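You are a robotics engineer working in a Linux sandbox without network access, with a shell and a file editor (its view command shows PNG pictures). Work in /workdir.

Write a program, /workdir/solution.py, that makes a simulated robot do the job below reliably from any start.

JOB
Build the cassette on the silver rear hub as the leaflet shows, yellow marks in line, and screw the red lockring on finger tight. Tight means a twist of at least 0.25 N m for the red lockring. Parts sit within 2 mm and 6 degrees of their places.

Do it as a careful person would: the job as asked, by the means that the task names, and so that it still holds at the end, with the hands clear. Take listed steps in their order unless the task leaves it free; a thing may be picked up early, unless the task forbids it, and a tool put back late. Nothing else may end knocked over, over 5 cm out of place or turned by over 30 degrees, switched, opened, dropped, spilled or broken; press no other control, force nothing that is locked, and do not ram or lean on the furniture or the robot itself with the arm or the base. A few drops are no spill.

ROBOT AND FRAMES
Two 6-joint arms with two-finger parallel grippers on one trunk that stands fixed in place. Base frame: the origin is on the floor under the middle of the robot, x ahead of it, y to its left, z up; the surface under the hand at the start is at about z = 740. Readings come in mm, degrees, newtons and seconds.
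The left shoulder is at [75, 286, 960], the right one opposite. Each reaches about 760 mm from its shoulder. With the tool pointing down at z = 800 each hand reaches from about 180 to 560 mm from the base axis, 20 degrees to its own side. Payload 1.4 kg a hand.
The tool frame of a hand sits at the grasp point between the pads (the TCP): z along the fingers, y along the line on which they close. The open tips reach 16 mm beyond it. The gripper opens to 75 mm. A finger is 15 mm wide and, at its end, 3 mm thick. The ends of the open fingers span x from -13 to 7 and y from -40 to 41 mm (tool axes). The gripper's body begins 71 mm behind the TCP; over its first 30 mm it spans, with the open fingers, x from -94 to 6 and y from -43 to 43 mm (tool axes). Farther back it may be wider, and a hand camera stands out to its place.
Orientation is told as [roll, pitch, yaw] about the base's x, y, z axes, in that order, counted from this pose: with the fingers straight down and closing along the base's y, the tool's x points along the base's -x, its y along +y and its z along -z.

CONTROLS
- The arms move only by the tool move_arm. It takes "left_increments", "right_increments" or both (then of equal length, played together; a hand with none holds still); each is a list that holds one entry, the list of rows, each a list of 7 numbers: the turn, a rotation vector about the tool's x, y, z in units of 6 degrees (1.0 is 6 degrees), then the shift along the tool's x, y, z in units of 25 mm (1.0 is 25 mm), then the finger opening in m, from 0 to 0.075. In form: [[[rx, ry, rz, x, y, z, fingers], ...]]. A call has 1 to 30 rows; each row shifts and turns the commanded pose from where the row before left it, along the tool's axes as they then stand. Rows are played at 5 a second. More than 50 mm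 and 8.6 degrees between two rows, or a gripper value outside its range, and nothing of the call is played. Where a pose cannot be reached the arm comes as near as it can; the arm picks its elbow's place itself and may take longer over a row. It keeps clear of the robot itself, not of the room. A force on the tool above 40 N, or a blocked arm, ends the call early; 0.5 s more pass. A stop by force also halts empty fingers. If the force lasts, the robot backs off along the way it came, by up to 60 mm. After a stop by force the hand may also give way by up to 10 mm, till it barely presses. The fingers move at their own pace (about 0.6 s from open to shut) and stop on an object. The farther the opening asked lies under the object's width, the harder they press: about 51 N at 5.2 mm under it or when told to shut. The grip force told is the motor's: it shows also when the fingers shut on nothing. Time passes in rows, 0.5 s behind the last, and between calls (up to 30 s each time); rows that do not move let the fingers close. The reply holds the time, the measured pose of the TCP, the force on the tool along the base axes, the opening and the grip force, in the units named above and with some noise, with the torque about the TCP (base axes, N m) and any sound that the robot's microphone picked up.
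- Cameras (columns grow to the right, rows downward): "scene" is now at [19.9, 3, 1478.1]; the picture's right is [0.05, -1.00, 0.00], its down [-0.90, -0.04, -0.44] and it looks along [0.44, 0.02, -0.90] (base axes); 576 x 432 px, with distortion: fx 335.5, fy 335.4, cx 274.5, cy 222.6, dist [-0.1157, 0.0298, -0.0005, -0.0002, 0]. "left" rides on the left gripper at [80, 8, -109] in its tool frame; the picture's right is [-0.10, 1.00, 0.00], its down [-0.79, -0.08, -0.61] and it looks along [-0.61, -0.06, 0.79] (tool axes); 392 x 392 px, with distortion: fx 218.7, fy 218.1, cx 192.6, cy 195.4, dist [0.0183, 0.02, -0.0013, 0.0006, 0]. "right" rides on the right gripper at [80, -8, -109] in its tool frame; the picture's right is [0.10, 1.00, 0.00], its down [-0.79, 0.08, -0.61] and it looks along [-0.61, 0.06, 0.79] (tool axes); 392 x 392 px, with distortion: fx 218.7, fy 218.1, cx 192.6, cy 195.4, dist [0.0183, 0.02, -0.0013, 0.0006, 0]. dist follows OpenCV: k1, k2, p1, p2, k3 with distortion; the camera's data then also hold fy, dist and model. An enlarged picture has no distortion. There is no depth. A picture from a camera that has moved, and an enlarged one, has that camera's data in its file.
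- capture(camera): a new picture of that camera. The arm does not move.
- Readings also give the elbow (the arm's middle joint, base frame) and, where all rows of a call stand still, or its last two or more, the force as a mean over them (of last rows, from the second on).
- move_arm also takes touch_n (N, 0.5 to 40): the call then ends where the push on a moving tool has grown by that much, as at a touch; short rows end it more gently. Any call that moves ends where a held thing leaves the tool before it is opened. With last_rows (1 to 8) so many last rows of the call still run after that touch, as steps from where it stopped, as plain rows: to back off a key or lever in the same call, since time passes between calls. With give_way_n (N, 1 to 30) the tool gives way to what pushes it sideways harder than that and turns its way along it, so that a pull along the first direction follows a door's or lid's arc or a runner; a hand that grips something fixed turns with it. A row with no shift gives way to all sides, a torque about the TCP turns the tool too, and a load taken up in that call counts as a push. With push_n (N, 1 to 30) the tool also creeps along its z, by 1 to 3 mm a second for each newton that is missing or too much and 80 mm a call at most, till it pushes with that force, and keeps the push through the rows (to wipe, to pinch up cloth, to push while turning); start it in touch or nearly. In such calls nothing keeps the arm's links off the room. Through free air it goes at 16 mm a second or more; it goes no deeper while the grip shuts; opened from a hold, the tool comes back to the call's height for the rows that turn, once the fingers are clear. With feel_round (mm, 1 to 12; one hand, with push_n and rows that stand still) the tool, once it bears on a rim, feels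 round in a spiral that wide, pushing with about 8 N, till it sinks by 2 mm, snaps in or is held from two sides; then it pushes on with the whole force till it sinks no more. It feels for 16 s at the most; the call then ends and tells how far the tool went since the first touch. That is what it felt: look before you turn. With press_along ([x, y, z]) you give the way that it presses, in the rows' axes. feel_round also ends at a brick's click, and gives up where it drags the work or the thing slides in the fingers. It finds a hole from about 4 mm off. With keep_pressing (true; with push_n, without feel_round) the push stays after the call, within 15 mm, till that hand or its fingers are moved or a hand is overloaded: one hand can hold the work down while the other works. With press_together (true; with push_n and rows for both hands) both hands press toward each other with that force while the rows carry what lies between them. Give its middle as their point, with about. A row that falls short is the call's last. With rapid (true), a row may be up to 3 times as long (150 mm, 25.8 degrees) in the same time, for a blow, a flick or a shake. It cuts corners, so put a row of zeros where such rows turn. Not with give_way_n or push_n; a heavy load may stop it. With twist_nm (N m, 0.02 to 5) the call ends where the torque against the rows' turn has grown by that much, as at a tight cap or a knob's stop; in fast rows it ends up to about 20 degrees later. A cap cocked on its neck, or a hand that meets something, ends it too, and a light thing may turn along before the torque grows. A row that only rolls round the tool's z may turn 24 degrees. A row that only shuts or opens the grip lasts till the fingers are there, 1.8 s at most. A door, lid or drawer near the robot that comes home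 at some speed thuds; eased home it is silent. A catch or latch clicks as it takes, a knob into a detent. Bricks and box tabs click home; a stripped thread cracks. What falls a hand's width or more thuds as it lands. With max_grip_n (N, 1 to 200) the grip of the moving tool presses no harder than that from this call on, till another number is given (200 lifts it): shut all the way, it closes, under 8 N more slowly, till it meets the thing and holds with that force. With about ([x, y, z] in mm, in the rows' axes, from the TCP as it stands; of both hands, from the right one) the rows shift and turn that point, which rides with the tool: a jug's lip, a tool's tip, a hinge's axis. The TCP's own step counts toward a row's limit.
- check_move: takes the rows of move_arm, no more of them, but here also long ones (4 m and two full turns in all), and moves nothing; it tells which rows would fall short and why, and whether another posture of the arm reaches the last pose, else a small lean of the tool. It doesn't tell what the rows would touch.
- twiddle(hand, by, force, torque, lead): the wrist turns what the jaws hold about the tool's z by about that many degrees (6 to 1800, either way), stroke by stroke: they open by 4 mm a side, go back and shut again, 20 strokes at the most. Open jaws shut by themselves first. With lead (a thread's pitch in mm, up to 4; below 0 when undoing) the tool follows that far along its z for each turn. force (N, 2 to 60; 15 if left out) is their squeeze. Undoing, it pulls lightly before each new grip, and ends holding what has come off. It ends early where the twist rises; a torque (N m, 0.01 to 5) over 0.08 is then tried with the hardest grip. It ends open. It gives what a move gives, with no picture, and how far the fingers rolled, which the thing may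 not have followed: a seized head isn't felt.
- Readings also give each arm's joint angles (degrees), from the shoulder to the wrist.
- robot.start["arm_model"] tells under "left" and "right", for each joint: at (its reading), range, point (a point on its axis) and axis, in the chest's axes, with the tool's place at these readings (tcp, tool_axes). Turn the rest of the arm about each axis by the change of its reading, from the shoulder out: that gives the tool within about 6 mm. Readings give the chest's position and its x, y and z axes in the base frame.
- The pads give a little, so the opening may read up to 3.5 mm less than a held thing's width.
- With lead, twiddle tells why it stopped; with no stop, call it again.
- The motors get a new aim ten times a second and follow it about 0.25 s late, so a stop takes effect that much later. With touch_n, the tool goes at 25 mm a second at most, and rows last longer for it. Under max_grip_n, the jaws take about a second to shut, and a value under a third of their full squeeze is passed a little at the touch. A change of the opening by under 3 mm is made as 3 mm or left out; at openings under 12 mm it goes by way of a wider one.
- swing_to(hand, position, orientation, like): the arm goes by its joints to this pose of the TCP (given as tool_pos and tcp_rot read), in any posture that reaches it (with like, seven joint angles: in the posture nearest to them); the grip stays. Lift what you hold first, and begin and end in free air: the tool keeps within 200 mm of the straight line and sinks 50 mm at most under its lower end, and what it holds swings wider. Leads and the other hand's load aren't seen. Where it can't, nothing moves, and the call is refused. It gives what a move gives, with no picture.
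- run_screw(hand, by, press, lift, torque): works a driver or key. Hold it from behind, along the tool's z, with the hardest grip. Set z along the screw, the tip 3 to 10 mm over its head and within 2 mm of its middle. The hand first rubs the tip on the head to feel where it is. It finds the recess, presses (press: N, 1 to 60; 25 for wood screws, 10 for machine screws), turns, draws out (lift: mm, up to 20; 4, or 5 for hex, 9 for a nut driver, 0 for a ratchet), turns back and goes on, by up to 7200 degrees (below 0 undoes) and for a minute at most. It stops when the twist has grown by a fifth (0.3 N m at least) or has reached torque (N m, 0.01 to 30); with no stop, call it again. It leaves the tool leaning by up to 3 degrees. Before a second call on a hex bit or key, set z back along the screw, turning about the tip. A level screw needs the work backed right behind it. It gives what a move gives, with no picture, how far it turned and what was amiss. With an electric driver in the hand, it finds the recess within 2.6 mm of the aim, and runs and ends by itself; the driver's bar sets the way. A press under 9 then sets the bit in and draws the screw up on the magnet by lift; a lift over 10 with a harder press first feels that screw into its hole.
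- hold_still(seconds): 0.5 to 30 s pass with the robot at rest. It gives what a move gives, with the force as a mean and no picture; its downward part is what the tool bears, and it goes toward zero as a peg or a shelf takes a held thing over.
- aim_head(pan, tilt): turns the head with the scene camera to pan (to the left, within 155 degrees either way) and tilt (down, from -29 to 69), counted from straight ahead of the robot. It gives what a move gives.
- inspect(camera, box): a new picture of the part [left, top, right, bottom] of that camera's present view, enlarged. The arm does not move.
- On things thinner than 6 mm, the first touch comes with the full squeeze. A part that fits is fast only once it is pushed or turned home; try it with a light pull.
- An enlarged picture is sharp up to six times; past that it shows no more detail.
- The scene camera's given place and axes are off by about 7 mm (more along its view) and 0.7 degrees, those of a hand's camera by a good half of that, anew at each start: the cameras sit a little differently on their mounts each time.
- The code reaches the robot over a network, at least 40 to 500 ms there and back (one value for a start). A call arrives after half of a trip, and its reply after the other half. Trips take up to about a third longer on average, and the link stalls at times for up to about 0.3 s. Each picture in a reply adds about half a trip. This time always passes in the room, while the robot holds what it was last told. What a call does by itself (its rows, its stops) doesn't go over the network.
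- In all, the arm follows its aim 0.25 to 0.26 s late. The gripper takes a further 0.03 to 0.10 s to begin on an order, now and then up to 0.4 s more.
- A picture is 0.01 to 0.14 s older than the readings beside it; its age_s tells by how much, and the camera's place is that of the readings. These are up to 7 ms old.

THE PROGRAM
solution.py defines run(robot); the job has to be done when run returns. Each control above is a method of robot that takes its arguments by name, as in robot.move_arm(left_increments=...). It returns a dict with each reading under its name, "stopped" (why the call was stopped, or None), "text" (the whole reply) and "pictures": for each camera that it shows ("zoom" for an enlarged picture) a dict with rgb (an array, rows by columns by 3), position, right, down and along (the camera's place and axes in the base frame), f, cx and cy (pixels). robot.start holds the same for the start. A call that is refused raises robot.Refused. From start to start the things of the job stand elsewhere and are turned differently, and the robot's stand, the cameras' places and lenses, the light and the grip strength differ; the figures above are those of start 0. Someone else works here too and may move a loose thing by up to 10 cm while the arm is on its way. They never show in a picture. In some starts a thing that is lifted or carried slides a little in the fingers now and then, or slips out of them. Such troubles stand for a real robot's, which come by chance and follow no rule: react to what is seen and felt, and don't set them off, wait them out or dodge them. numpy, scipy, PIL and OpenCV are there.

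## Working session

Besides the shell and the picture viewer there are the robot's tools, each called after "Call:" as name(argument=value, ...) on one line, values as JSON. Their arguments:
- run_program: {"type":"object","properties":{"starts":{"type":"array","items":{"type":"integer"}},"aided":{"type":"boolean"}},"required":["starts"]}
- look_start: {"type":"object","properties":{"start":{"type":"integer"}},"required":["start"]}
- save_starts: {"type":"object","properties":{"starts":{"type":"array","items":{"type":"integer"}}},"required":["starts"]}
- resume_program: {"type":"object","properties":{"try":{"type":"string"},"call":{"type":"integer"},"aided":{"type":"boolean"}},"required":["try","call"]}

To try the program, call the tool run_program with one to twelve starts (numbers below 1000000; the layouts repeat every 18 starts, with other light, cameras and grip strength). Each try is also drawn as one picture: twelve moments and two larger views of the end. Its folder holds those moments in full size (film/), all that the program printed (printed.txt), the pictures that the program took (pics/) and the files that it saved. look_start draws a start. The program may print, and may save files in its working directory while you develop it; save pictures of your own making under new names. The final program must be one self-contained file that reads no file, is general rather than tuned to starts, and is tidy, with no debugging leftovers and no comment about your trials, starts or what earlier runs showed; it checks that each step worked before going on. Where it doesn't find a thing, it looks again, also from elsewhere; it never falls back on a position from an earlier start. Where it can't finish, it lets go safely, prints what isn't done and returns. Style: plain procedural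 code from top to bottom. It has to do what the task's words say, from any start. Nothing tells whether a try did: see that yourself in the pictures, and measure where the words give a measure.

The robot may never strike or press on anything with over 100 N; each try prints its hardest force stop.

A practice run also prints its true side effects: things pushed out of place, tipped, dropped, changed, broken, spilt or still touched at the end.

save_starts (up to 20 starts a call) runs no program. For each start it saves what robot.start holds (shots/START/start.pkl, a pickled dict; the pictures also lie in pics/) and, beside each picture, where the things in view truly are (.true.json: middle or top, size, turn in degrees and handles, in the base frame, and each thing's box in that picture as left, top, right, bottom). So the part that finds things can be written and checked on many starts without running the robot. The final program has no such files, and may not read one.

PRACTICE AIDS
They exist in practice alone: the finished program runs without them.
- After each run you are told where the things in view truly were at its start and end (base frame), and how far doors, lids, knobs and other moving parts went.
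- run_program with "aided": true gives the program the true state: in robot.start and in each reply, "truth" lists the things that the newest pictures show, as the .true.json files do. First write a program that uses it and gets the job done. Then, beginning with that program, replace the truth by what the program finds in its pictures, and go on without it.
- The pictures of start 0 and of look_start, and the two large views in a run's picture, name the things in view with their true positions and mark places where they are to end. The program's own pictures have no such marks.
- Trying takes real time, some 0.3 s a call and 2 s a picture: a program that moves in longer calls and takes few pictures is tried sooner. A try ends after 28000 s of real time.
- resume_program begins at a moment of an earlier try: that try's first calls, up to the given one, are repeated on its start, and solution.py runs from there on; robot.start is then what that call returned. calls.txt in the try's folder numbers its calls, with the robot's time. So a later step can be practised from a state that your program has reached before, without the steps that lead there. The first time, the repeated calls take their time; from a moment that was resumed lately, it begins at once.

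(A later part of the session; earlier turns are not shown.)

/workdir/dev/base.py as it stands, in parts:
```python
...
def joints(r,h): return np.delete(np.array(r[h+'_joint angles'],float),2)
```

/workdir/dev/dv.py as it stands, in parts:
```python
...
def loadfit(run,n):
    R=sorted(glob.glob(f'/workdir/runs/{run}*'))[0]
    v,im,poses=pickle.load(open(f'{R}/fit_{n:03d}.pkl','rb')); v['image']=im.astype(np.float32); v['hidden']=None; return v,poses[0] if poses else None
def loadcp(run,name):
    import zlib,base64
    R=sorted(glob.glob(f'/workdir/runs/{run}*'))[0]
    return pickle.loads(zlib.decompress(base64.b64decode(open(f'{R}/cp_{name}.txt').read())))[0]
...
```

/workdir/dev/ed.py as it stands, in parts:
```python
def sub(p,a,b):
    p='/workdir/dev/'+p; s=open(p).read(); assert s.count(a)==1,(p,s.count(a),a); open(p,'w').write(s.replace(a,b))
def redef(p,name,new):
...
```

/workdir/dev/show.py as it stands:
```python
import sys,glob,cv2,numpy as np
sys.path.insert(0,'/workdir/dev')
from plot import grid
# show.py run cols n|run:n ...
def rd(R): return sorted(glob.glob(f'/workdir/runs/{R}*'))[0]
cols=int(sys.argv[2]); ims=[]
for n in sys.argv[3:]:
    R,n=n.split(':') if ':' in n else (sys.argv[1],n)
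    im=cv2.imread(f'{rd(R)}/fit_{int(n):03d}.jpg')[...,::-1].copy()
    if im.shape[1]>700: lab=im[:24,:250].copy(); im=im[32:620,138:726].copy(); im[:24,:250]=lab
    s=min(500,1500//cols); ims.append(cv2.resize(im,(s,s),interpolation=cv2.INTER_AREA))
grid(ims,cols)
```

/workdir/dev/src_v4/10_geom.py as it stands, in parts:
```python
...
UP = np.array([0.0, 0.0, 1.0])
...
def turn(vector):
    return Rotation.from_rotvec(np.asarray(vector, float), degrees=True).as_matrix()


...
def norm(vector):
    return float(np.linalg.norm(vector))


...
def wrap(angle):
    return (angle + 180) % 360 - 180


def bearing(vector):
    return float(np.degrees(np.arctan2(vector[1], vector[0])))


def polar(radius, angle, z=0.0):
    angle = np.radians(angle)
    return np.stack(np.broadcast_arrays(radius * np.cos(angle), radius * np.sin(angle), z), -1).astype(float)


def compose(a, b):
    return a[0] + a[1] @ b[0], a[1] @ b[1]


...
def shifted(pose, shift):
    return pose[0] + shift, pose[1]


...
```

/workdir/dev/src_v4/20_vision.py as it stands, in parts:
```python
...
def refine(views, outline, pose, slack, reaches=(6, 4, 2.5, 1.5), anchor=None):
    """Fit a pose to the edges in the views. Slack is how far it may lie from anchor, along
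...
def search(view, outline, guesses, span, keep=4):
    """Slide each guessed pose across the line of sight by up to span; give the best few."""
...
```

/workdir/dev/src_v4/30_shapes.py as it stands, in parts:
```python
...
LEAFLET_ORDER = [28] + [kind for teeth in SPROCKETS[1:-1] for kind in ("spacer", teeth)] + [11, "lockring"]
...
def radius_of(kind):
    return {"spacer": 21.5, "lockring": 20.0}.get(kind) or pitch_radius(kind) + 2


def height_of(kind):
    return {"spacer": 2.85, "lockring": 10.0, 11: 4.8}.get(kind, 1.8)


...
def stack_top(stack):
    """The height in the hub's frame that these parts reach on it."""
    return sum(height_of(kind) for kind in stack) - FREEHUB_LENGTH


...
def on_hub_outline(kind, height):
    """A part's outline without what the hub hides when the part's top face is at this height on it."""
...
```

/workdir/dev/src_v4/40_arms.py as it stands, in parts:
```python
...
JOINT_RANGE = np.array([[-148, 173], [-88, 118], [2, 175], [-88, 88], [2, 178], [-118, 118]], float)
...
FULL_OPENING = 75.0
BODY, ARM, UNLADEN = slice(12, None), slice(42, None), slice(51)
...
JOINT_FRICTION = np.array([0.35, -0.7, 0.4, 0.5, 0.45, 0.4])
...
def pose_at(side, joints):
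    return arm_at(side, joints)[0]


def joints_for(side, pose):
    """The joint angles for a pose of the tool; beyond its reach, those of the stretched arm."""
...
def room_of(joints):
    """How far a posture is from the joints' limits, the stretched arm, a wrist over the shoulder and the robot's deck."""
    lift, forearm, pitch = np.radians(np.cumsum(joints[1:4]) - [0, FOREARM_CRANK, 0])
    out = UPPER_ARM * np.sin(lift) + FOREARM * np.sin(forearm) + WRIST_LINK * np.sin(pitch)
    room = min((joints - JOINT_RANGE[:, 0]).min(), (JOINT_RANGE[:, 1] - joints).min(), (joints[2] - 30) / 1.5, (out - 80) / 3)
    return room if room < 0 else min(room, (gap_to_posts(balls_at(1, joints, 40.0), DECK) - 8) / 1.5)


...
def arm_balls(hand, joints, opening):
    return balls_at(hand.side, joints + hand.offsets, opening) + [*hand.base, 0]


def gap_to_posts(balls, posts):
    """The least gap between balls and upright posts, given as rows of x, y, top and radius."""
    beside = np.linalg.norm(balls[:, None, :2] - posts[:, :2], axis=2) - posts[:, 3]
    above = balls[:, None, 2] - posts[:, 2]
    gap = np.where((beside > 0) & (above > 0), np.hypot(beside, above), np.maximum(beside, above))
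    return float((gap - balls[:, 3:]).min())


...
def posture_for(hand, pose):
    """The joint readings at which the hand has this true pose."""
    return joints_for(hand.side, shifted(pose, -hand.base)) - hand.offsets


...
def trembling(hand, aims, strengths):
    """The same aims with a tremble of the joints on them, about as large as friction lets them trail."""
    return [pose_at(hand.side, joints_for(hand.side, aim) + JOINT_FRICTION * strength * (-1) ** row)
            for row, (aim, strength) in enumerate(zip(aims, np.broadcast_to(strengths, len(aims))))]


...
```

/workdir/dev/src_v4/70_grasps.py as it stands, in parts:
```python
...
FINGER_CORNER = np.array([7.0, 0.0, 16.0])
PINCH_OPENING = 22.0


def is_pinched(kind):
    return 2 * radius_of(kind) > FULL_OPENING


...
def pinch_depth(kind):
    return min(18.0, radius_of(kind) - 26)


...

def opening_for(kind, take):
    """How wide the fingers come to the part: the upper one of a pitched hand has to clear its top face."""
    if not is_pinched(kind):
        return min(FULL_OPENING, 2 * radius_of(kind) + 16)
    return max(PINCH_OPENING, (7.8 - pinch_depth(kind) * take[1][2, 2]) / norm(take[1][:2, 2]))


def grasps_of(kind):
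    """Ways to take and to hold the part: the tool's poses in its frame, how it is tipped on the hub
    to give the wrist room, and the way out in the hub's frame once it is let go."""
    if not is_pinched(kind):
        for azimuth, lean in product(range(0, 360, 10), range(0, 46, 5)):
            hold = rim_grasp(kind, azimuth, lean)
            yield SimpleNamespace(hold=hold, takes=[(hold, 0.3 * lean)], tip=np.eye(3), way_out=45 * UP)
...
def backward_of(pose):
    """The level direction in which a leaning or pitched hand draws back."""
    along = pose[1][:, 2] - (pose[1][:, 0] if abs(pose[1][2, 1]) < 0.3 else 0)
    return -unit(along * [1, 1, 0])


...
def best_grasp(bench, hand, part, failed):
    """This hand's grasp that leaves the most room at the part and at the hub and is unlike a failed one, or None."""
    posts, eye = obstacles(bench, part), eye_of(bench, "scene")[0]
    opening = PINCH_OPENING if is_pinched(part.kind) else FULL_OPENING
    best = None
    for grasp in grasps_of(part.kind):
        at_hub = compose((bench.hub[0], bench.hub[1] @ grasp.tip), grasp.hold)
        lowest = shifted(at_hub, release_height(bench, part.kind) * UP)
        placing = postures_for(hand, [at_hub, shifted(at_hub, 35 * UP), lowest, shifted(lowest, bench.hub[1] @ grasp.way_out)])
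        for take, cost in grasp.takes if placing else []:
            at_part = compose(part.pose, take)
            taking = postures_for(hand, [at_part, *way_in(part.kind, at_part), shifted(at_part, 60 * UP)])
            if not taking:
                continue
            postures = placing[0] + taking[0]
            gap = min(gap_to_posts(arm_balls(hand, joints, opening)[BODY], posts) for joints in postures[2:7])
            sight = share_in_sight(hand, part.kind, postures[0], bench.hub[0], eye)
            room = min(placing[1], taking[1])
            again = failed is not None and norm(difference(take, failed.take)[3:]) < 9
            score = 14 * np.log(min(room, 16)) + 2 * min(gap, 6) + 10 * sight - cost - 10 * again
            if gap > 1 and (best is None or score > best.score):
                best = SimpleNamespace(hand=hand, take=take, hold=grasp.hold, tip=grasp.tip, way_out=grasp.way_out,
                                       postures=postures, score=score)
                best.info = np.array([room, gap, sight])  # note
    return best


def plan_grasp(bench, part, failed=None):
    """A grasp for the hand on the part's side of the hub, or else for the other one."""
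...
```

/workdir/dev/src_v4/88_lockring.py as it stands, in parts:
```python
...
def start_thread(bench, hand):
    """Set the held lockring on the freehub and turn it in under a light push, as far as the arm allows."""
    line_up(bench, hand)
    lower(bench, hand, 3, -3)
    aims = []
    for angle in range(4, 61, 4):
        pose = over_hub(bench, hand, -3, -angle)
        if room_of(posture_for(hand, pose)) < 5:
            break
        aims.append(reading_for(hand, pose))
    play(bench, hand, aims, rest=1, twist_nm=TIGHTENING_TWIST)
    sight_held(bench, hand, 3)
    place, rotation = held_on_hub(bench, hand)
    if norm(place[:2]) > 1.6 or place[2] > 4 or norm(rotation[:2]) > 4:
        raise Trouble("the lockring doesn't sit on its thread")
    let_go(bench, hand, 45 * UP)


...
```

```bash
cd /workdir; cat > dev/t17.py <<'E'
from dv import *
import re,os
def best_on_hub(bench,kind,views):
    level = stack_top(bench.stack) + height_of(kind)
    fits = []
    for rise in np.arange(0, 3 - level, 3.0).tolist() or [0]:
        outline = on_hub_outline(kind, level + rise)
        for tip in [np.zeros(3), *polar(9, np.arange(0, 360, 45))]:
            guess = compose(bench.hub, ((level + rise) * UP, turn(tip)))
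            fits.append(refine(views, outline, guess, [1, 1, 4, 4, 4, 3]))
        if max(share for _, share in fits) > 0.7: break
    return max(s for _,s in fits)
for run in sys.argv[1:]:
    R=glob.glob(f'/workdir/runs/{run}')[0]; k=0; last={}; ring=None
    for l in open(R+'/log.txt'):
        m=re.search(r'CHECKPOINT (\d+)_',l)
        if m: k=int(m[1])
        m=re.search(r'seated #(\d+)',l)
        if m: last[k]=int(m[1])-1
        m=re.search(r'hub scene #(\d+)',l)
    pos=[];neg=[]
    for k in sorted(last):
        v,_=loadfit(run,last[k]); b=loadcp(run,f'{k+1}_0') if os.path.exists(f'{R}/cp_{k+1}_0.txt') else None
        if not b: continue
        neg.append(best_on_hub(b,LEAFLET_ORDER[k+1],[v])); b.stack=b.stack[:-1]; pos.append(best_on_hub(b,LEAFLET_ORDER[k],[v]))
    print(run,'\n pos',np.array(pos),'\n neg',np.array(neg))
E
cd dev; time python3 t17.py 042_start60 042_start72 042_start75 042_start63
```

```text
042_start60 
 pos [0.9  0.92 0.84 0.91 0.82 0.93 0.84 0.89 0.57 0.91 0.61 0.89 0.68 0.78] 
 neg [0.34 0.17 0.33 0.17 0.44 0.22 0.4  0.26 0.4  0.29 0.36 0.27 0.3  0.36]
042_start72 
 pos [0.86 0.9  0.77 0.82 0.78 0.93 0.82 0.83 0.51 0.91 0.65 0.78 0.71 0.78] 
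 neg [0.33 0.16 0.33 0.19 0.37 0.23 0.39 0.23 0.29 0.27 0.3  0.3  0.31 0.41]
042_start75 
 pos [0.92 0.93 0.74 0.94 0.86 0.93 0.87 0.96 0.71 0.95 0.84 0.96 0.77 0.78] 
 neg [0.39 0.2  0.47 0.22 0.48 0.22 0.42 0.3  0.38 0.33 0.43 0.38 0.43 0.47]
042_start63 
 pos [0.9  0.93 0.82 0.95 0.82 0.94 0.88 0.95 0.73 0.95 0.7  0.94 0.66 0.8 ] 
 neg [0.4  0.24 0.39 0.24 0.48 0.29 0.48 0.29 0.37 0.35 0.39 0.4  0.41 0.39]
real	0m25.276s
user	0m25.187s
sys	0m0.104s
```

```bash
cd /workdir; grep -v "TRUTH\|mark" runs/042_start72/log.txt | sed -n '/CHECKPOINT 14_0/,$p' | cut -c1-150 | head -60; grep "out of reach" runs/04[2]*/texts.txt | cut -c1-330
```

```text
[556 947s] CHECKPOINT 14_0 556
[556 947s] PART lockring right [19.3 58.9  0.6] 0.00
[557 947s] hub scene #347 0.66 [ 0.1  0.1 -0.  -0.   0.   0. ]
[558 947s] hub hand #348 0.81 [ 0.1 -0.5 -0.1  0.1 -0.1  0.1]
[559 947s] hub hand #349 0.80 [-0.   0.  -0.1 -0.1  0.1 -0.1]
[561 954s] sight #350 0.85 [-0.4 -2.8 -0.9 -0.1  0.  -0. ]
[562 959s] settled [ 1.1  1.9 -0.5  0.1 -0.2 -0. ]
[563 959s] sight #351 0.72 [-0.1  0.5  0.2 -0.   0.2 -0. ]
[564 963s] settled [ 0.4 -0.2  0.5  0.2 -0.3  0.3]
[565 963s] sight #352 0.65 [-0.   0.8  0.1 -0.2  0.3  0. ]
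[565 963s] close_in [-0.8  0.7 -0.3 -0.4  0.6 -0.3]
[566 967s] settled [ 0.7  0.6 -0.6 -0.1 -0.1  0. ]
[567 967s] sight #353 0.69 [ 0.  -0.4 -0.1  0.  -0.2 -0. ]
[567 967s] close_in [-1.1 -1.3  0.3  0.1 -0.  -0. ]
[568 969s] gripped 38.00
[569 971s] picked 38.00 [ 0.3 -0.6 -1.3]
[571 976s] hub hand #354 0.77 [0.1 0.2 0.6 0.  0.  0.1]
[573 976s] held #357 0.82 [-0.  -0.2  0.6  1.8  1.2  0. ]
[573 976s] on hub [ 0.6 -0.6 38.5] [-2.2 -1.  -0. ]
[574 983s] settled [ 0.5 -0.6 -0.   0.   0.  -0.1]
[575 983s] hub hand #358 0.73 [ 1.3 -1.3  0.3  0.1 -0.2 -0.2]
[577 983s] held #361 0.80 [ 0.   0.1 -0.  -0.1  0.1  0. ]
[577 983s] on hub [ 0.4 -1.3 18.6] [ 0.2 -0.4  0.2]
[578 988s] settled [-0.3 -0.1 -0.7  0.1 -0.1  0.3]
[579 988s] hub hand #362 0.68 [-0.4  0.3 -0.1  0.   0.1  0. ]
[581 988s] held #365 0.85 [-0.1 -0.   0.  -0.3  0.4  0. ]
[581 988s] on hub [0.2 0.1 2.5] [ 0.2 -0.2  0.3]
[582 992s] lower -3 [ 0.6 -0.2  1.9] [-0.   0.2  0.2] [-0.4 -1.7  0.9]
[584 996s] hub hand #366 0.70 [ 2.8 -0.2  1.2 -0.3 -1.7  0.2]
[586 996s] held #369 0.87 [ 0.1 -0.2 -0.2 -0.8 -0.5  0. ]
[586 996s] on hub [0.1 0.1 2.2] [  0.3   0.1 -59.9]
[588 1000s] TROUBLE the right arm was short of its aim
[589 1000s] CHECKPOINT 14_1 589
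[591 1010s] settled [ 1.1  0.1 -3.   0.2  0.3  0.1]
[594 1022s] settled [-0.  -0.8 -2.7 -0.4 -0.  -0.1]
[613 1023s] found lockring [299.1  98.  757.9] 0.02 0.00 0.55
[613 1023s] survey 1 [439.2  -4.  881.6] 179.89 750.12
[613 1023s] PART lockring left [16.8 43.6  0.4] 0.00
[615 1034s] hub scene #370 0.69 [-0.3 -0.1  0.3  0.   0.   0. ]
[616 1034s] hub hand #371 0.82 [-0.8  2.3 -2.  -0.3  0.6  0. ]
[617 1034s] hub hand #372 0.82 [ 0.   0.2 -0.2 -0.  -0.  -0. ]
[619 1041s] sight #373 0.46 [ -1.  -10.1   6.8   3.3   2.6  -0. ]
[620 1046s] settled [ 0.6  1.3 -1.1  0.1 -0.2  0.3]
[621 1046s] sight #374 0.39 [-0.9  2.8  0.2  0.   0.2  0. ]
[623 1048s] TROUBLE the lockring is not where it was
[624 1048s] CHECKPOINT 14_2 624
[626 1057s] settled [ 1.  -0.1 -0.  -0.3  0.1 -0.2]
[628 1067s] settled [ 0.1  0.3 -0.5 -0.  -0.2  0. ]
[647 1068s] found lockring [299.1  98.  757.8] 179.91 0.00 0.55
[647 1068s] survey 1 [439.   -4.  881.9] 179.87 750.12
[647 1068s] PART lockring left [14.6 26.7  0.5] 0.00
[649 1080s] hub scene #375 0.69 [-0.3 -0.1  0.2  0.   0.   0. ]
[650 1080s] hub hand #376 0.82 [-0.4  1.8 -2.  -0.3  0.5 -0.1]
[651 1080s] hub hand #377 0.80 [ 0.   0.1 -0.1 -0.  -0.  -0. ]
[653 1086s] sight #378 0.41 [-2.  -6.3  6.   2.5  3.1  0. ]
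[653 1086s] TROUBLE the lockring is not where it was
[654 1086s] CHECKPOINT 14_3 654
[656 1096s] settled [-1.  -1.   0.3  0.  -0.  -0.1]
[658 1106s] settled [-1.1  1.  -0.7  0.3  0.3 -0.1]
[677 1108s] found lockring [299.1  98.  757.8] 179.89 0.00 0.55
runs/042_start72/texts.txt:588  ['right hand out of reach, approached as far as the arm can: row 9 (row 9: joint 4 at its end (1 is at the shoulder); short by 9.0 mm and 0.0 degrees)', "right joints allow a turn about the tool's z of: [40.0, 0.0]"]
runs/042_start85/texts.txt:265  ['left hand out of reach, approached as far as the arm can: row 9 (row 9: joint 4, 5 at its end (1 is at the shoulder); short by 6.0 mm and 1.0 degrees)', "left joints allow a turn about the tool's z of: [200.0, -10.0]"]
```

```bash
cd /workdir; grep -h "seated #" runs/04[2]*/log.txt runs/035*/log.txt | awk '{print $5}' | sort -n | head -8 | tr '\n' ' '; echo; for r in 042_start74 042_start69; do grep -v "TRUTH\|mark" runs/$r/log.txt | sed -n '/CHECKPOINT 2_0/,/CHECKPOINT 2_1/p' | cut -c1-120 | head -42; done
```

```text
0.13 0.13 0.14 0.57 0.62 0.64 0.66 0.68 
[114 182s] CHECKPOINT 2_0 114
[114 182s] PART 24 left [14.8  6.8  0.8] 4.00
[116 190s] hub scene #51 0.85 [ 0.4 -0.1 -0.6  0.1  0.1  0. ]
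[117 190s] hub hand #52 0.80 [-0.1 -0.7 -2.5 -0.1 -0.6  1. ]
[118 190s] hub hand #53 0.80 [-0.   0.2 -0.   0.   0.  -0. ]
[120 196s] sight #54 0.83 [-0.7 -1.4  2.  -0.1  0.2  0. ]
[121 201s] settled [ 3.2 -1.2  3.6 -0.6 -1.  -0.3]
[122 201s] sight #55 0.90 [-0.5 -1.2  0.2  0.1 -0.1 -0.2]
[123 205s] settled [ 0.3 -0.8 -1.4 -0.1 -0.2 -0.1]
[124 205s] sight #56 0.82 [ 0.1  0.8  0.3 -0.  -0.   0.1]
[124 205s] close_in [-0.4  0.9  1.6  0.1  0.1  0.2]
[125 209s] settled [ 1.4  0.5  0.3  0.1 -0.3 -0.1]
[126 209s] sight #57 0.83 [-1.3 -2.2 -0.2  1.2 -0.2  2.3]
[126 209s] close_in [-3.  -3.2  0.4  1.1  0.1  0.2]
[127 213s] settled [-1.5  1.3 -2.3  0.3  0.4  0.2]
[128 213s] sight #58 0.85 [ 0.1  0.3 -0.3 -0.9  0.2  5.3]
[128 213s] close_in [ 1.4 -1.5  1.7 -1.2 -0.2 -0.1]
[129 217s] settled [ 1.   0.5  0.1  0.3 -0.2 -0.1]
[130 217s] sight #59 0.82 [-0.1 -0.2  0.7  2.  -0.5 -0.5]
[130 217s] close_in [-0.8 -0.6  1.8  1.7 -0.3 -0.3]
[131 221s] settled [-0.6 -0.4  0.2 -0.2  0.   0.1]
[132 221s] sight #60 0.82 [ 0.7 -0.1  0.5  2.8  0.8  1.6]
[132 221s] close_in [ 0.2 -0.9  2.7  3.   0.8  1.7]
[133 224s] settled [-0.1 -0.1  1.3 -0.3  0.3  0.2]
[134 224s] sight #61 0.21 [ -1.5  -0.9   2.4  -0.6  -0.5 -30. ]
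[137 229s] TROUBLE the 24-tooth sprocket is not where it was
[138 229s] CHECKPOINT 2_1 138
[112 191s] CHECKPOINT 2_0 112
[112 191s] PART 24 left [11.5 12.1  0.8] 4.00
[114 198s] hub scene #49 0.83 [ 0.5 -0.3 -0.6 -0.1  0.  -0.3]
[115 198s] hub hand #50 0.77 [ 1.2 -2.6 -2.9  0.4 -0.2  0.3]
[116 198s] hub hand #51 0.76 [-0.  0.  0.  0.  0.  0.]
[118 205s] sight #52 0.88 [-0.4  0.7  1.  -0.   0.1  0. ]
[119 210s] settled [ 2.8 -1.   2.1 -0.4 -0.7 -0.3]
[120 210s] sight #53 0.93 [-0.9 -0.7 -0.   0.   0.  -0.1]
[121 214s] settled [ 3.5 -1.   1.9 -0.1 -0.9 -0.2]
[122 214s] sight #54 0.88 [ 0.3 -0.1 -0.   0.  -0.1  0. ]
[122 214s] close_in [-3.3  0.6 -1.5  0.1  0.7  0.1]
[123 218s] settled [ 0.2  0.2 -0.   0.  -0.   0. ]
[124 218s] sight #55 0.87 [ 0.2  0.3  0.1 -0.   0.   0.1]
[124 218s] close_in [-0.1 -0.6  0.4 -0.   0.  -0.1]
[125 222s] settled [-0.1  0.7 -1.8 -0.   0.1  0.4]
[126 222s] sight #56 0.89 [ 0.  -0.9 -0.9  0.1 -0.3  2.6]
[126 222s] close_in [ 0.2 -2.   1.1  0.2 -0.5 -0.4]
[127 226s] settled [ 0.2  0.8 -0.3  0.2  0.1 -0. ]
[128 226s] sight #57 0.88 [ 0.8 -0.7  0.3  0.3  0.1 -3. ]
[128 226s] close_in [ 0.7 -1.9  1.   0.1 -0.1 -0. ]
[129 230s] settled [-0.7  0.3 -0.5  0.3  0.1 -0.1]
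[130 230s] sight #58 0.88 [ 0.3  0.2  0.1  1.  -0.3 -1.8]
[130 230s] close_in [ 1.9  0.   1.8  0.7 -0.4 -1.8]
[131 234s] settled [ 0.8 -0.8  0.8 -0.4 -0.3 -0.1]
[132 234s] sight #59 0.83 [-1.4 -0.8  1.4  3.5 -0.7 -2.2]
[132 234s] close_in [-2.2 -0.6  2.6  3.8 -0.5  0.1]
[133 238s] settled [-0.3  0.5 -0.3 -0.1  0.3  0.2]
[134 238s] sight #60 0.86 [ 0.3  0.  -0.   1.7  1.   0.9]
[134 238s] close_in [ 0.5 -1.4  2.   1.8  0.7  0.8]
[135 242s] settled [-0.4 -0.8 -0.2  0.1  0.1  0. ]
[136 242s] sight #61 0.84 [ 1.1 -1.  -0.2  2.4  2.   1.2]
[136 242s] close_in [ 0.8 -1.6  2.5  2.4  1.9  1.2]
[137 246s] settled [ 1.3 -0.2  1.2 -0.2 -0.3 -0. ]
[138 246s] sight #62 0.32 [ 0.4 -1.7 -0.9  2.3  0.5 -0.7]
[141 250s] TROUBLE the 24-tooth sprocket is not where it was
[142 250s] CHECKPOINT 2_1 142
```

```bash
cd /workdir/dev; cat > t18.py <<'E'
from dv import *
for run in sys.argv[1:]:
    b=loadcp(run,'2_1'); g=b.grasp; p,a=g.take
    back=backward_of(g.take); mid=p+a[:,2]*(16-pinch_depth(24)/2)
    print(run,'take',p,'pitch',np.degrees(np.arcsin(-a[2,2])),'az',bearing(a[:,2]),'skew',wrap(bearing(-mid)-bearing(a[:,2])),'roll x.z',a[2,0],'x dir',a[:,0],'open',opening_for(24,g.take), radius_of(24))
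    o=opening_for(24,g.take)
    for s in (1,-1):
        for name,x,z in (('tip straight',7,16),('tip slant',-5,16),('slant0',-20,0),('slant-20',-38,-20),('str0',7,0),('str-20',7,-20)):
            q=p+2*UP+a@[x,s*o/2,z]; print('  ',s,name,q,round(norm(q[:2]),1))
E
python3 t18.py 042_start74 042_start69; cd ..; python3 dev/show.py 042_start74 3 56 57 58 042_start69:55 042_start69:56 042_start69:59
```

```text
042_start74 take [ 32.37 -32.11   3.6 ] pitch 40.00000000000001 az 95.0 skew 45.0 roll x.z -4.6906693763513654e-17 x dir [ 1.    0.09 -0.  ] open 25.28597021798281 50.64923960468147
   1 tip straight [ 38.99 -27.39 -14.37] 47.6
   1 tip slant [ 27.03 -28.44 -14.37] 39.2
   1 slant0 [ 13.16 -41.95  -4.09] 44.0
   1 slant-20 [ -3.44 -58.78   8.77] 58.9
   1 str0 [ 40.05 -39.6   -4.09] 56.3
   1 str-20 [ 41.39 -54.86   8.77] 68.7
   -1 tip straight [ 37.57 -11.2    5.  ] 39.2
   -1 tip slant [ 25.62 -12.24   5.  ] 28.4
   -1 slant0 [ 11.74 -25.76  15.28] 28.3
   -1 slant-20 [ -4.86 -42.59  28.14] 42.9
   -1 str0 [ 38.64 -23.41  15.28] 45.2
   -1 str-20 [ 39.97 -38.67  28.14] 55.6
042_start69 take [ 35.05 -29.17   3.6 ] pitch 40.00000000000001 az 100.0 skew 45.0 roll x.z -4.6906693763513654e-17 x dir [ 0.98  0.17 -0.  ] open 25.28597021798282 50.64923960468147
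   1 tip straight [ 41.22 -23.89 -14.37] 47.6
   1 tip slant [ 29.41 -25.97 -14.37] 39.2
   1 slant0 [ 16.76 -40.65  -4.09] 44.0
   1 slant-20 [  1.7  -58.86   8.77] 58.9
   1 str0 [ 43.35 -35.96  -4.09] 56.3
   1 str-20 [ 46.01 -51.05   8.77] 68.7
   -1 tip straight [38.4  -7.88  5.  ] 39.2
   -1 tip slant [26.58 -9.96  5.  ] 28.4
   -1 slant0 [ 13.94 -24.64  15.28] 28.3
   -1 slant-20 [ -1.13 -42.85  28.14] 42.9
   -1 str0 [ 40.53 -19.95  15.28] 45.2
   -1 str-20 [ 43.19 -35.04  28.14] 55.6
```

View /workdir/pics/a.png

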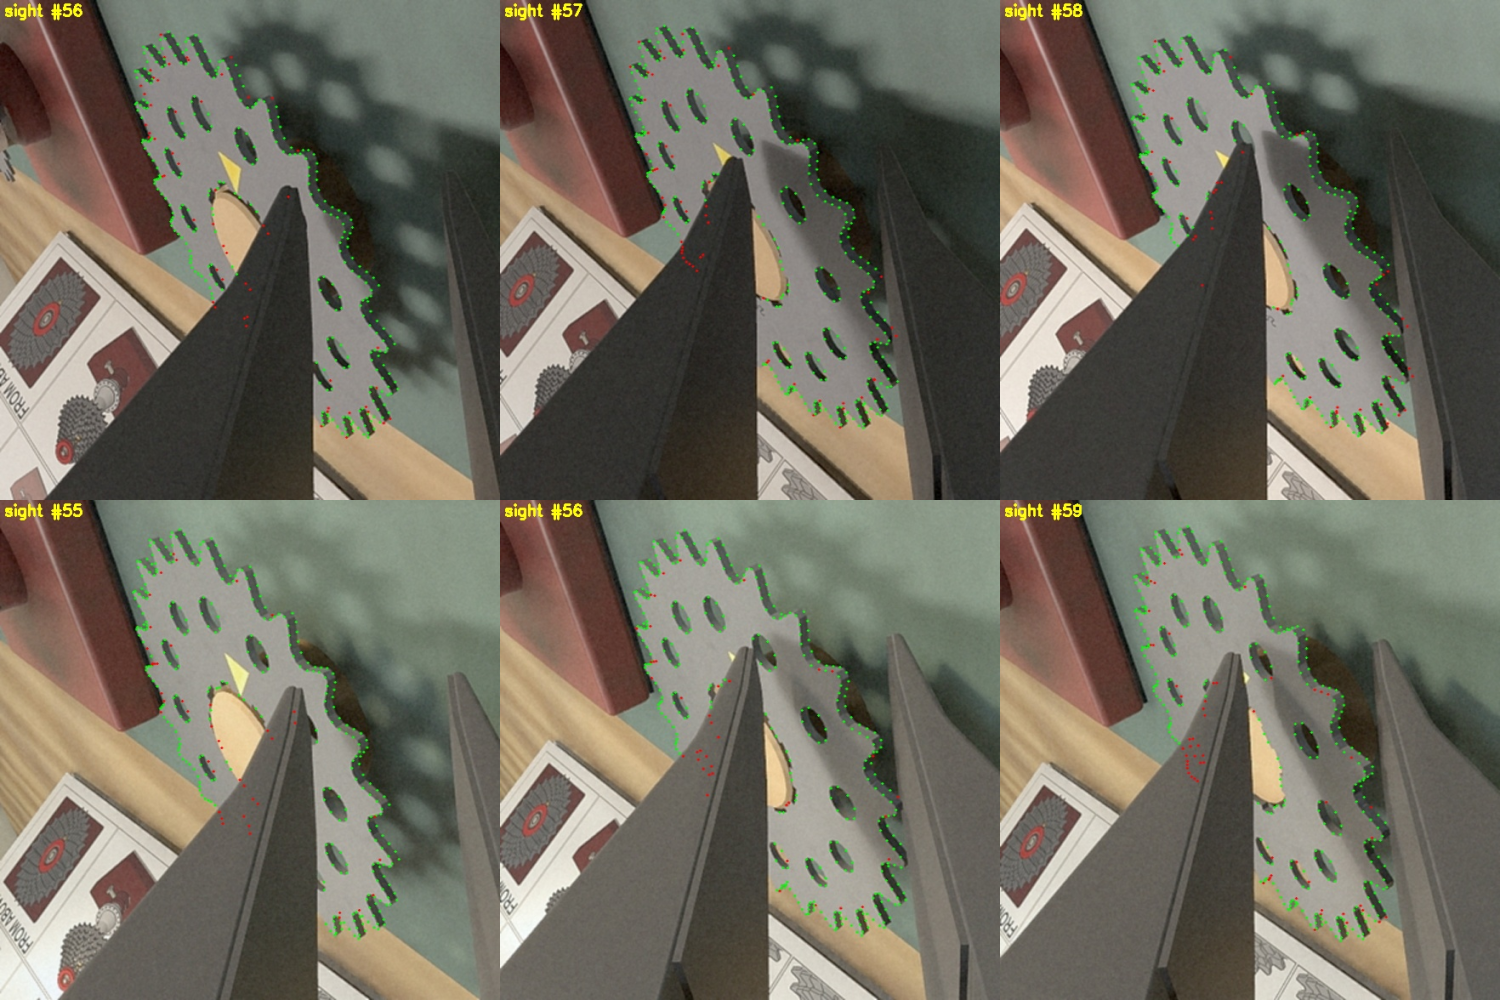

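```bash
cd /workdir/dev; cat > t19.py <<'E'
from dv import *
import os
FACE=np.array([(x,0,z) for z in np.arange(16,-31,-1.0) for x in (7,0,-5-0.93*(16-z))])
def clear(kind,take,o):
    out=[]
    for s in (1,-1):
        q=(FACE+[0,s*o/2,0])@take[1].T+take[0]+2*UP
        over=np.hypot(*q[:,:2].T)<radius_of(kind)+1
        z=q[over,2]+0.9
        out.append((z.min()-0.9 if s*take[1][2,1]>0 else -z.max()-0.9, q[:,2].min()) if over.any() else (99,q[:,2].min()))
    return (out if take[1][2,1]>0 else out[::-1])
for R in sorted(glob.glob('/workdir/runs/042*')+glob.glob('/workdir/runs/035*')):
    run=os.path.basename(R); line_=run
    for k in (2,4,6,0):
        f=f'{k}_0' if k else '1_0'
        if not os.path.exists(f'{R}/cp_{f}.txt'): continue
        b=loadcp(run,f); kind=LEAFLET_ORDER[k]
        if not k: continue
        part=[p for p in b.parts if p.kind==kind][0]
        g=plan_grasp(b,part); p,a=g.take; mid=p+a[:,2]*(16-pinch_depth(kind)/2); o=opening_for(kind,g.take)
        up,lo=clear(kind,g.take,o)
        line_+=f' | {kind} p{np.degrees(np.arcsin(-a[2,2])):.0f} s{wrap(bearing(-mid)-bearing(a[:,2])):.0f} y{np.sign(a[2,1]):.0f} up {up[0]:.1f} lo {lo[0]:.1f} tip {lo[1]:.0f}'
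    print(line_,flush=True)
E
time python3 t19.py
```

```text
035_start48 | 24 p34 s25 y-1 up 5.2 lo 1.2 tip -13 | 21 p22 s0 y-1 up 7.9 lo 5.1 tip -12 | 19 p22 s0 y-1 up 8.6 lo 5.9 tip -12
035_start49 | 24 p40 s0 y-1 up 5.0 lo 5.5 tip -14 | 21 p46 s-45 y-1 up 5.0 lo 1.7 tip -16 | 19 p40 s-25 y-1 up 5.0 lo 3.3 tip -12
035_start50 | 24 p40 s0 y1 up 5.0 lo 5.5 tip -14 | 21 p22 s0 y-1 up 7.9 lo 5.1 tip -12 | 19 p22 s-25 y-1 up 8.6 lo 4.8 tip -12
035_start51 | 24 p34 s25 y-1 up 5.2 lo 1.2 tip -13 | 21 p22 s-25 y-1 up 7.9 lo 3.9 tip -12 | 19 p22 s-25 y-1 up 8.6 lo 4.8 tip -12
035_start52 | 24 p40 s0 y-1 up 5.0 lo 5.5 tip -14 | 21 p22 s-25 y-1 up 7.9 lo 3.9 tip -12 | 19 p22 s-25 y-1 up 8.6 lo 4.8 tip -12
035_start53 | 24 p40 s0 y1 up 5.0 lo 5.5 tip -14 | 21 p34 s0 y1 up 5.2 lo 4.0 tip -13 | 19 p22 s-45 y-1 up 8.6 lo 3.3 tip -12
035_start54 | 24 p34 s25 y-1 up 5.2 lo 1.2 tip -13 | 21 p22 s-45 y-1 up 7.9 lo 2.4 tip -12 | 19 p22 s-45 y-1 up 8.6 lo 3.3 tip -12
035_start56 | 24 p40 s45 y-1 up 5.0 lo -4.8 tip -14
035_start57 | 24 p40 s0 y-1 up 5.0 lo 5.5 tip -14 | 21 p22 s-45 y-1 up 7.9 lo 2.4 tip -12 | 19 p40 s0 y-1 up 5.0 lo 5.2 tip -12
035_start58 | 24 p40 s25 y-1 up 5.0 lo 2.3 tip -14
035_start59 | 24 p40 s45 y-1 up 5.0 lo -4.8 tip -14 | 21 p46 s-45 y-1 up 5.0 lo 1.7 tip -16 | 19 p22 s-45 y-1 up 8.6 lo 3.3 tip -12
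035_start67 | 24 p40 s0 y-1 up 5.0 lo 5.5 tip -14 | 21 p52 s-45 y-1 up 5.0 lo 4.9 tip -17
042_start60 | 24 p40 s0 y1 up 5.0 lo 5.5 tip -14 | 21 p22 s0 y-1 up 7.9 lo 5.1 tip -12 | 19 p22 s-25 y-1 up 8.6 lo 4.8 tip -12
042_start61 | 24 p40 s0 y-1 up 5.0 lo 5.5 tip -14 | 21 p22 s-25 y-1 up 7.9 lo 3.9 tip -12 | 19 p22 s-25 y-1 up 8.6 lo 4.8 tip -12
042_start62 | 24 p40 s0 y1 up 5.0 lo 5.5 tip -14 | 21 p22 s0 y-1 up 7.9 lo 5.1 tip -12 | 19 p40 s0 y-1 up 5.0 lo 5.2 tip -12
042_start63 | 24 p40 s0 y1 up 5.0 lo 5.5 tip -14 | 21 p22 s0 y-1 up 7.9 lo 5.1 tip -12 | 19 p22 s-45 y-1 up 8.6 lo 3.3 tip -12
042_start66
042_start69 | 24 p40 s45 y-1 up 5.0 lo -4.8 tip -14 | 21 p22 s0 y-1 up 7.9 lo 5.1 tip -12 | 19 p22 s0 y-1 up 8.6 lo 5.9 tip -12
042_start72 | 24 p40 s25 y-1 up 5.0 lo 2.3 tip -14 | 21 p22 s-45 y-1 up 7.9 lo 2.4 tip -12 | 19 p22 s-45 y-1 up 8.6 lo 3.3 tip -12
042_start73 | 24 p34 s45 y1 up 5.2 lo -1.1 tip -13 | 21 p22 s-45 y-1 up 7.9 lo 2.4 tip -12 | 19 p22 s-45 y-1 up 8.6 lo 3.3 tip -12
042_start74 | 24 p40 s45 y-1 up 5.0 lo -4.8 tip -14 | 21 p52 s-45 y-1 up 5.0 lo 4.9 tip -17 | 19 p22 s-25 y-1 up 8.6 lo 4.8 tip -12
042_start75 | 24 p40 s25 y1 up 5.0 lo 2.9 tip -14 | 21 p22 s-45 y-1 up 7.9 lo 2.4 tip -12 | 19 p40 s0 y-1 up 5.0 lo 5.2 tip -12
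042_start76 | 24 p40 s45 y-1 up 5.0 lo -4.8 tip -14 | 21 p52 s-45 y-1 up 5.0 lo 4.9 tip -17 | 19 p22 s-45 y-1 up 8.6 lo 3.3 tip -12
042_start85 | 24 p40 s0 y-1 up 5.0 lo 5.5 tip -14 | 21 p52 s-45 y-1 up 5.0 lo 4.9 tip -17 | 19 p40 s-25 y-1 up 5.0 lo 3.3 tip -12
real	1m29.152s
user	1m29.254s
sys	0m0.060s
```

```bash
cd /workdir/dev; python3 - <<'E'
from ed import *
sub('src/70_grasps.py','''PINCH_OPENING = 22.0
''','''FINGER_FACE = np.array([(x, 0, z) for z in np.arange(16.0, -31, -1) for x in (7, 0.93 * z - 20)])
PINCH_OPENING = 22.0
''')
redef('src/70_grasps.py','opening_for','''
def opening_for(kind, take):
    """How wide the fingers come to the part: those of a pitched hand have to pass over and under its rim."""
    if not is_pinched(kind):
        return min(FULL_OPENING, 2 * radius_of(kind) + 16)
    upward = take[1][:, 1] * np.sign(take[1][2, 1])
    for opening in np.arange(PINCH_OPENING, 50):
        upper, lower = (FINGER_FACE @ take[1].T + take[0] + side * opening / 2 * upward for side in (1, -1))
        upper, lower = (face[np.hypot(*face[:, :2].T) < radius_of(kind) + 1, 2] for face in (upper, lower))
        if (upper > 2.8).all() and (lower < -7.3).all():
            break
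    return opening
''')
sub('src/70_grasps.py','''    opening = PINCH_OPENING if is_pinched(part.kind) else FULL_OPENING
    best = None
''','''    best = None
''')
sub('src/70_grasps.py','''            postures = placing[0] + taking[0]
            gap = min(gap_to_posts(arm_balls(hand, joints, opening)[BODY], posts) for joints in postures[2:7])
''','''            postures, opening = placing[0] + taking[0], opening_for(part.kind, take)
            gap = min(gap_to_posts(arm_balls(hand, joints, opening)[BODY], posts) for joints in postures[2:7])
            if is_pinched(part.kind):
                gap = min(gap, 2 + gap_to_posts(arm_balls(hand, postures[4], opening), posts[:1]))
                cost += 0.3 * (opening - PINCH_OPENING)
''')
# joints stay within their range in trembling moves
sub('src/40_arms.py','''    """The same aims with a tremble of the joints on them, about as large as friction lets them trail."""
    return [pose_at(hand.side, joints_for(hand.side, aim) + JOINT_FRICTION * strength * (-1) ** row)
            for row, (aim, strength) in enumerate(zip(aims, np.broadcast_to(strengths, len(aims))))]''',
'''    """The same aims with a tremble of the joints on them, about as large as friction lets them trail."""
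    postures = [joints_for(hand.side, aim) + JOINT_FRICTION * strength * (-1) ** row
                for row, (aim, strength) in enumerate(zip(aims, np.broadcast_to(strengths, len(aims))))]
    return [pose_at(hand.side, joints.clip(*JOINT_RANGE.T)) for joints in postures]''')
sub('src/88_lockring.py','''        if room_of(posture_for(hand, pose)) < 5:''','''        if room_of(posture_for(hand, pose)) < 5 or room_of(posture_for(hand, shifted(pose, 45 * UP))) < 2:''')
E
sed -i 's/^FACE=.*/FACE=np.array([(x,0,z) for z in np.arange(16,-31,-1.0) for x in (7,0,-5-0.93*(16-z))])/; s/tip {lo\[1\]:.0f}/tip {lo[1]:.0f} o{o:.0f} r{g.info[0]:.0f} g{g.info[1]:.0f}/' t19.py; time python3 t19.py; grep -n "range" ../start0/*.json ../start0/pics/*.json 2>/dev/null | head -3
```

```text
035_start48 | 24 p34 s25 y-1 up 6.8 lo 4.0 tip -15 o26 r16 g3 | 21 p22 s0 y-1 up 7.9 lo 5.1 tip -12 o22 r13 g7 | 19 p22 s0 y-1 up 8.6 lo 5.9 tip -12 o22 r20 g5
035_start49 | 24 p40 s0 y-1 up 4.9 lo 5.4 tip -14 o25 r12 g4 | 21 p52 s-45 y-1 up 5.1 lo 5.0 tip -17 o36 r5 g2 | 19 p40 s-25 y-1 up 5.2 lo 3.5 tip -12 o23 r14 g7
035_start50 | 24 p40 s0 y1 up 4.9 lo 5.4 tip -14 o25 r18 g6 | 21 p22 s0 y-1 up 7.9 lo 5.1 tip -12 o22 r17 g5 | 19 p22 s-25 y-1 up 8.6 lo 4.8 tip -12 o22 r14 g7
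035_start51 | 24 p34 s25 y-1 up 6.8 lo 4.0 tip -15 o26 r15 g4 | 21 p22 s-25 y-1 up 7.9 lo 3.9 tip -12 o22 r6 g4 | 19 p22 s-25 y-1 up 8.6 lo 4.8 tip -12 o22 r17 g6
035_start52 | 24 p40 s0 y-1 up 4.9 lo 5.4 tip -14 o25 r12 g6 | 21 p22 s-25 y-1 up 7.9 lo 3.9 tip -12 o22 r14 g6 | 19 p22 s-25 y-1 up 8.6 lo 4.8 tip -12 o22 r18 g7
035_start53 | 24 p40 s0 y1 up 4.9 lo 5.4 tip -14 o25 r19 g6 | 21 p34 s0 y1 up 5.2 lo 4.0 tip -13 o22 r11 g7 | 19 p22 s-45 y-1 up 9.0 lo 3.8 tip -12 o23 r15 g6
035_start54 | 24 p34 s25 y-1 up 6.8 lo 4.0 tip -15 o26 r15 g3 | 21 p22 s-45 y-1 up 9.3 lo 4.2 tip -14 o25 r5 g5 | 19 p22 s-45 y-1 up 9.0 lo 3.8 tip -12 o23 r15 g6
035_start56 | 24 p34 s25 y-1 up 6.8 lo 4.0 tip -15 o26 r11 g2
035_start57 | 24 p34 s0 y1 up 5.2 lo 4.0 tip -13 o22 r12 g5 | 21 p22 s-45 y-1 up 9.3 lo 4.2 tip -14 o25 r8 g5 | 19 p40 s0 y-1 up 4.8 lo 5.1 tip -12 o22 r13 g8
035_start58 | 24 p40 s25 y-1 up 5.7 lo 3.6 tip -15 o27 r11 g5
035_start59 | 24 p40 s25 y-1 up 5.7 lo 3.6 tip -15 o27 r15 g3 | 21 p22 s-45 y-1 up 9.3 lo 4.2 tip -14 o25 r5 g4 | 19 p22 s-45 y-1 up 9.0 lo 3.8 tip -12 o23 r14 g6
035_start67 | 24 p40 s0 y-1 up 4.9 lo 5.4 tip -14 o25 r13 g6 | 21 p34 s-45 y-1 up 8.1 lo 3.5 tip -16 o29 r4 g2
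042_start60 | 24 p40 s0 y1 up 4.9 lo 5.4 tip -14 o25 r18 g5 | 21 p22 s0 y-1 up 7.9 lo 5.1 tip -12 o22 r20 g5 | 19 p22 s-25 y-1 up 8.6 lo 4.8 tip -12 o22 r16 g7
042_start61 | 24 p34 s0 y-1 up 5.2 lo 4.0 tip -13 o22 r18 g4 | 21 p22 s-25 y-1 up 7.9 lo 3.9 tip -12 o22 r16 g7 | 19 p22 s-25 y-1 up 8.6 lo 4.8 tip -12 o22 r16 g7
042_start62 | 24 p34 s0 y1 up 5.2 lo 4.0 tip -13 o22 r12 g5 | 21 p22 s0 y-1 up 7.9 lo 5.1 tip -12 o22 r14 g6 | 19 p40 s0 y-1 up 4.8 lo 5.1 tip -12 o22 r15 g7
042_start63 | 24 p34 s25 y1 up 6.4 lo 3.5 tip -14 o25 r18 g5 | 21 p22 s0 y-1 up 7.9 lo 5.1 tip -12 o22 r15 g6 | 19 p22 s-45 y-1 up 9.0 lo 3.8 tip -12 o23 r15 g6
042_start66
042_start69 | 24 p40 s0 y-1 up 4.9 lo 5.4 tip -14 o25 r8 g6 | 21 p22 s0 y-1 up 7.9 lo 5.1 tip -12 o22 r5 g4 | 19 p22 s0 y-1 up 8.6 lo 5.9 tip -12 o22 r16 g5
042_start72 | 24 p40 s25 y-1 up 5.7 lo 3.6 tip -15 o27 r16 g4 | 21 p22 s-45 y-1 up 9.3 lo 4.2 tip -14 o25 r5 g5 | 19 p22 s-45 y-1 up 9.0 lo 3.8 tip -12 o23 r13 g7
042_start73 | 24 p40 s0 y-1 up 4.9 lo 5.4 tip -14 o25 r14 g6 | 21 p22 s-25 y-1 up 7.9 lo 3.9 tip -12 o22 r10 g5 | 19 p22 s-45 y-1 up 9.0 lo 3.8 tip -12 o23 r16 g6
042_start74 | 24 p40 s25 y-1 up 5.7 lo 3.6 tip -15 o27 r12 g5 | 21 p46 s-25 y-1 up 5.0 lo 6.1 tip -16 o30 r6 g3 | 19 p22 s-25 y-1 up 8.6 lo 4.8 tip -12 o22 r15 g6
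042_start75 | 24 p40 s0 y1 up 4.9 lo 5.4 tip -14 o25 r11 g5 | 21 p22 s-45 y-1 up 9.3 lo 4.2 tip -14 o25 r8 g5 | 19 p40 s0 y-1 up 4.8 lo 5.1 tip -12 o22 r14 g8
042_start76 | 24 p40 s25 y-1 up 5.7 lo 3.6 tip -15 o27 r11 g3 | 21 p34 s-45 y-1 up 8.1 lo 3.5 tip -16 o29 r3 g1 | 19 p22 s-45 y-1 up 9.0 lo 3.8 tip -12 o23 r11 g4
042_start85 | 24 p40 s0 y-1 up 4.9 lo 5.4 tip -14 o25 r13 g6 | 21 p34 s-45 y-1 up 8.1 lo 3.5 tip -16 o29 r4 g2 | 19 p40 s-25 y-1 up 5.2 lo 3.5 tip -12 o23 r14 g7
real	2m0.782s
user	2m0.199s
sys	0m0.103s
```

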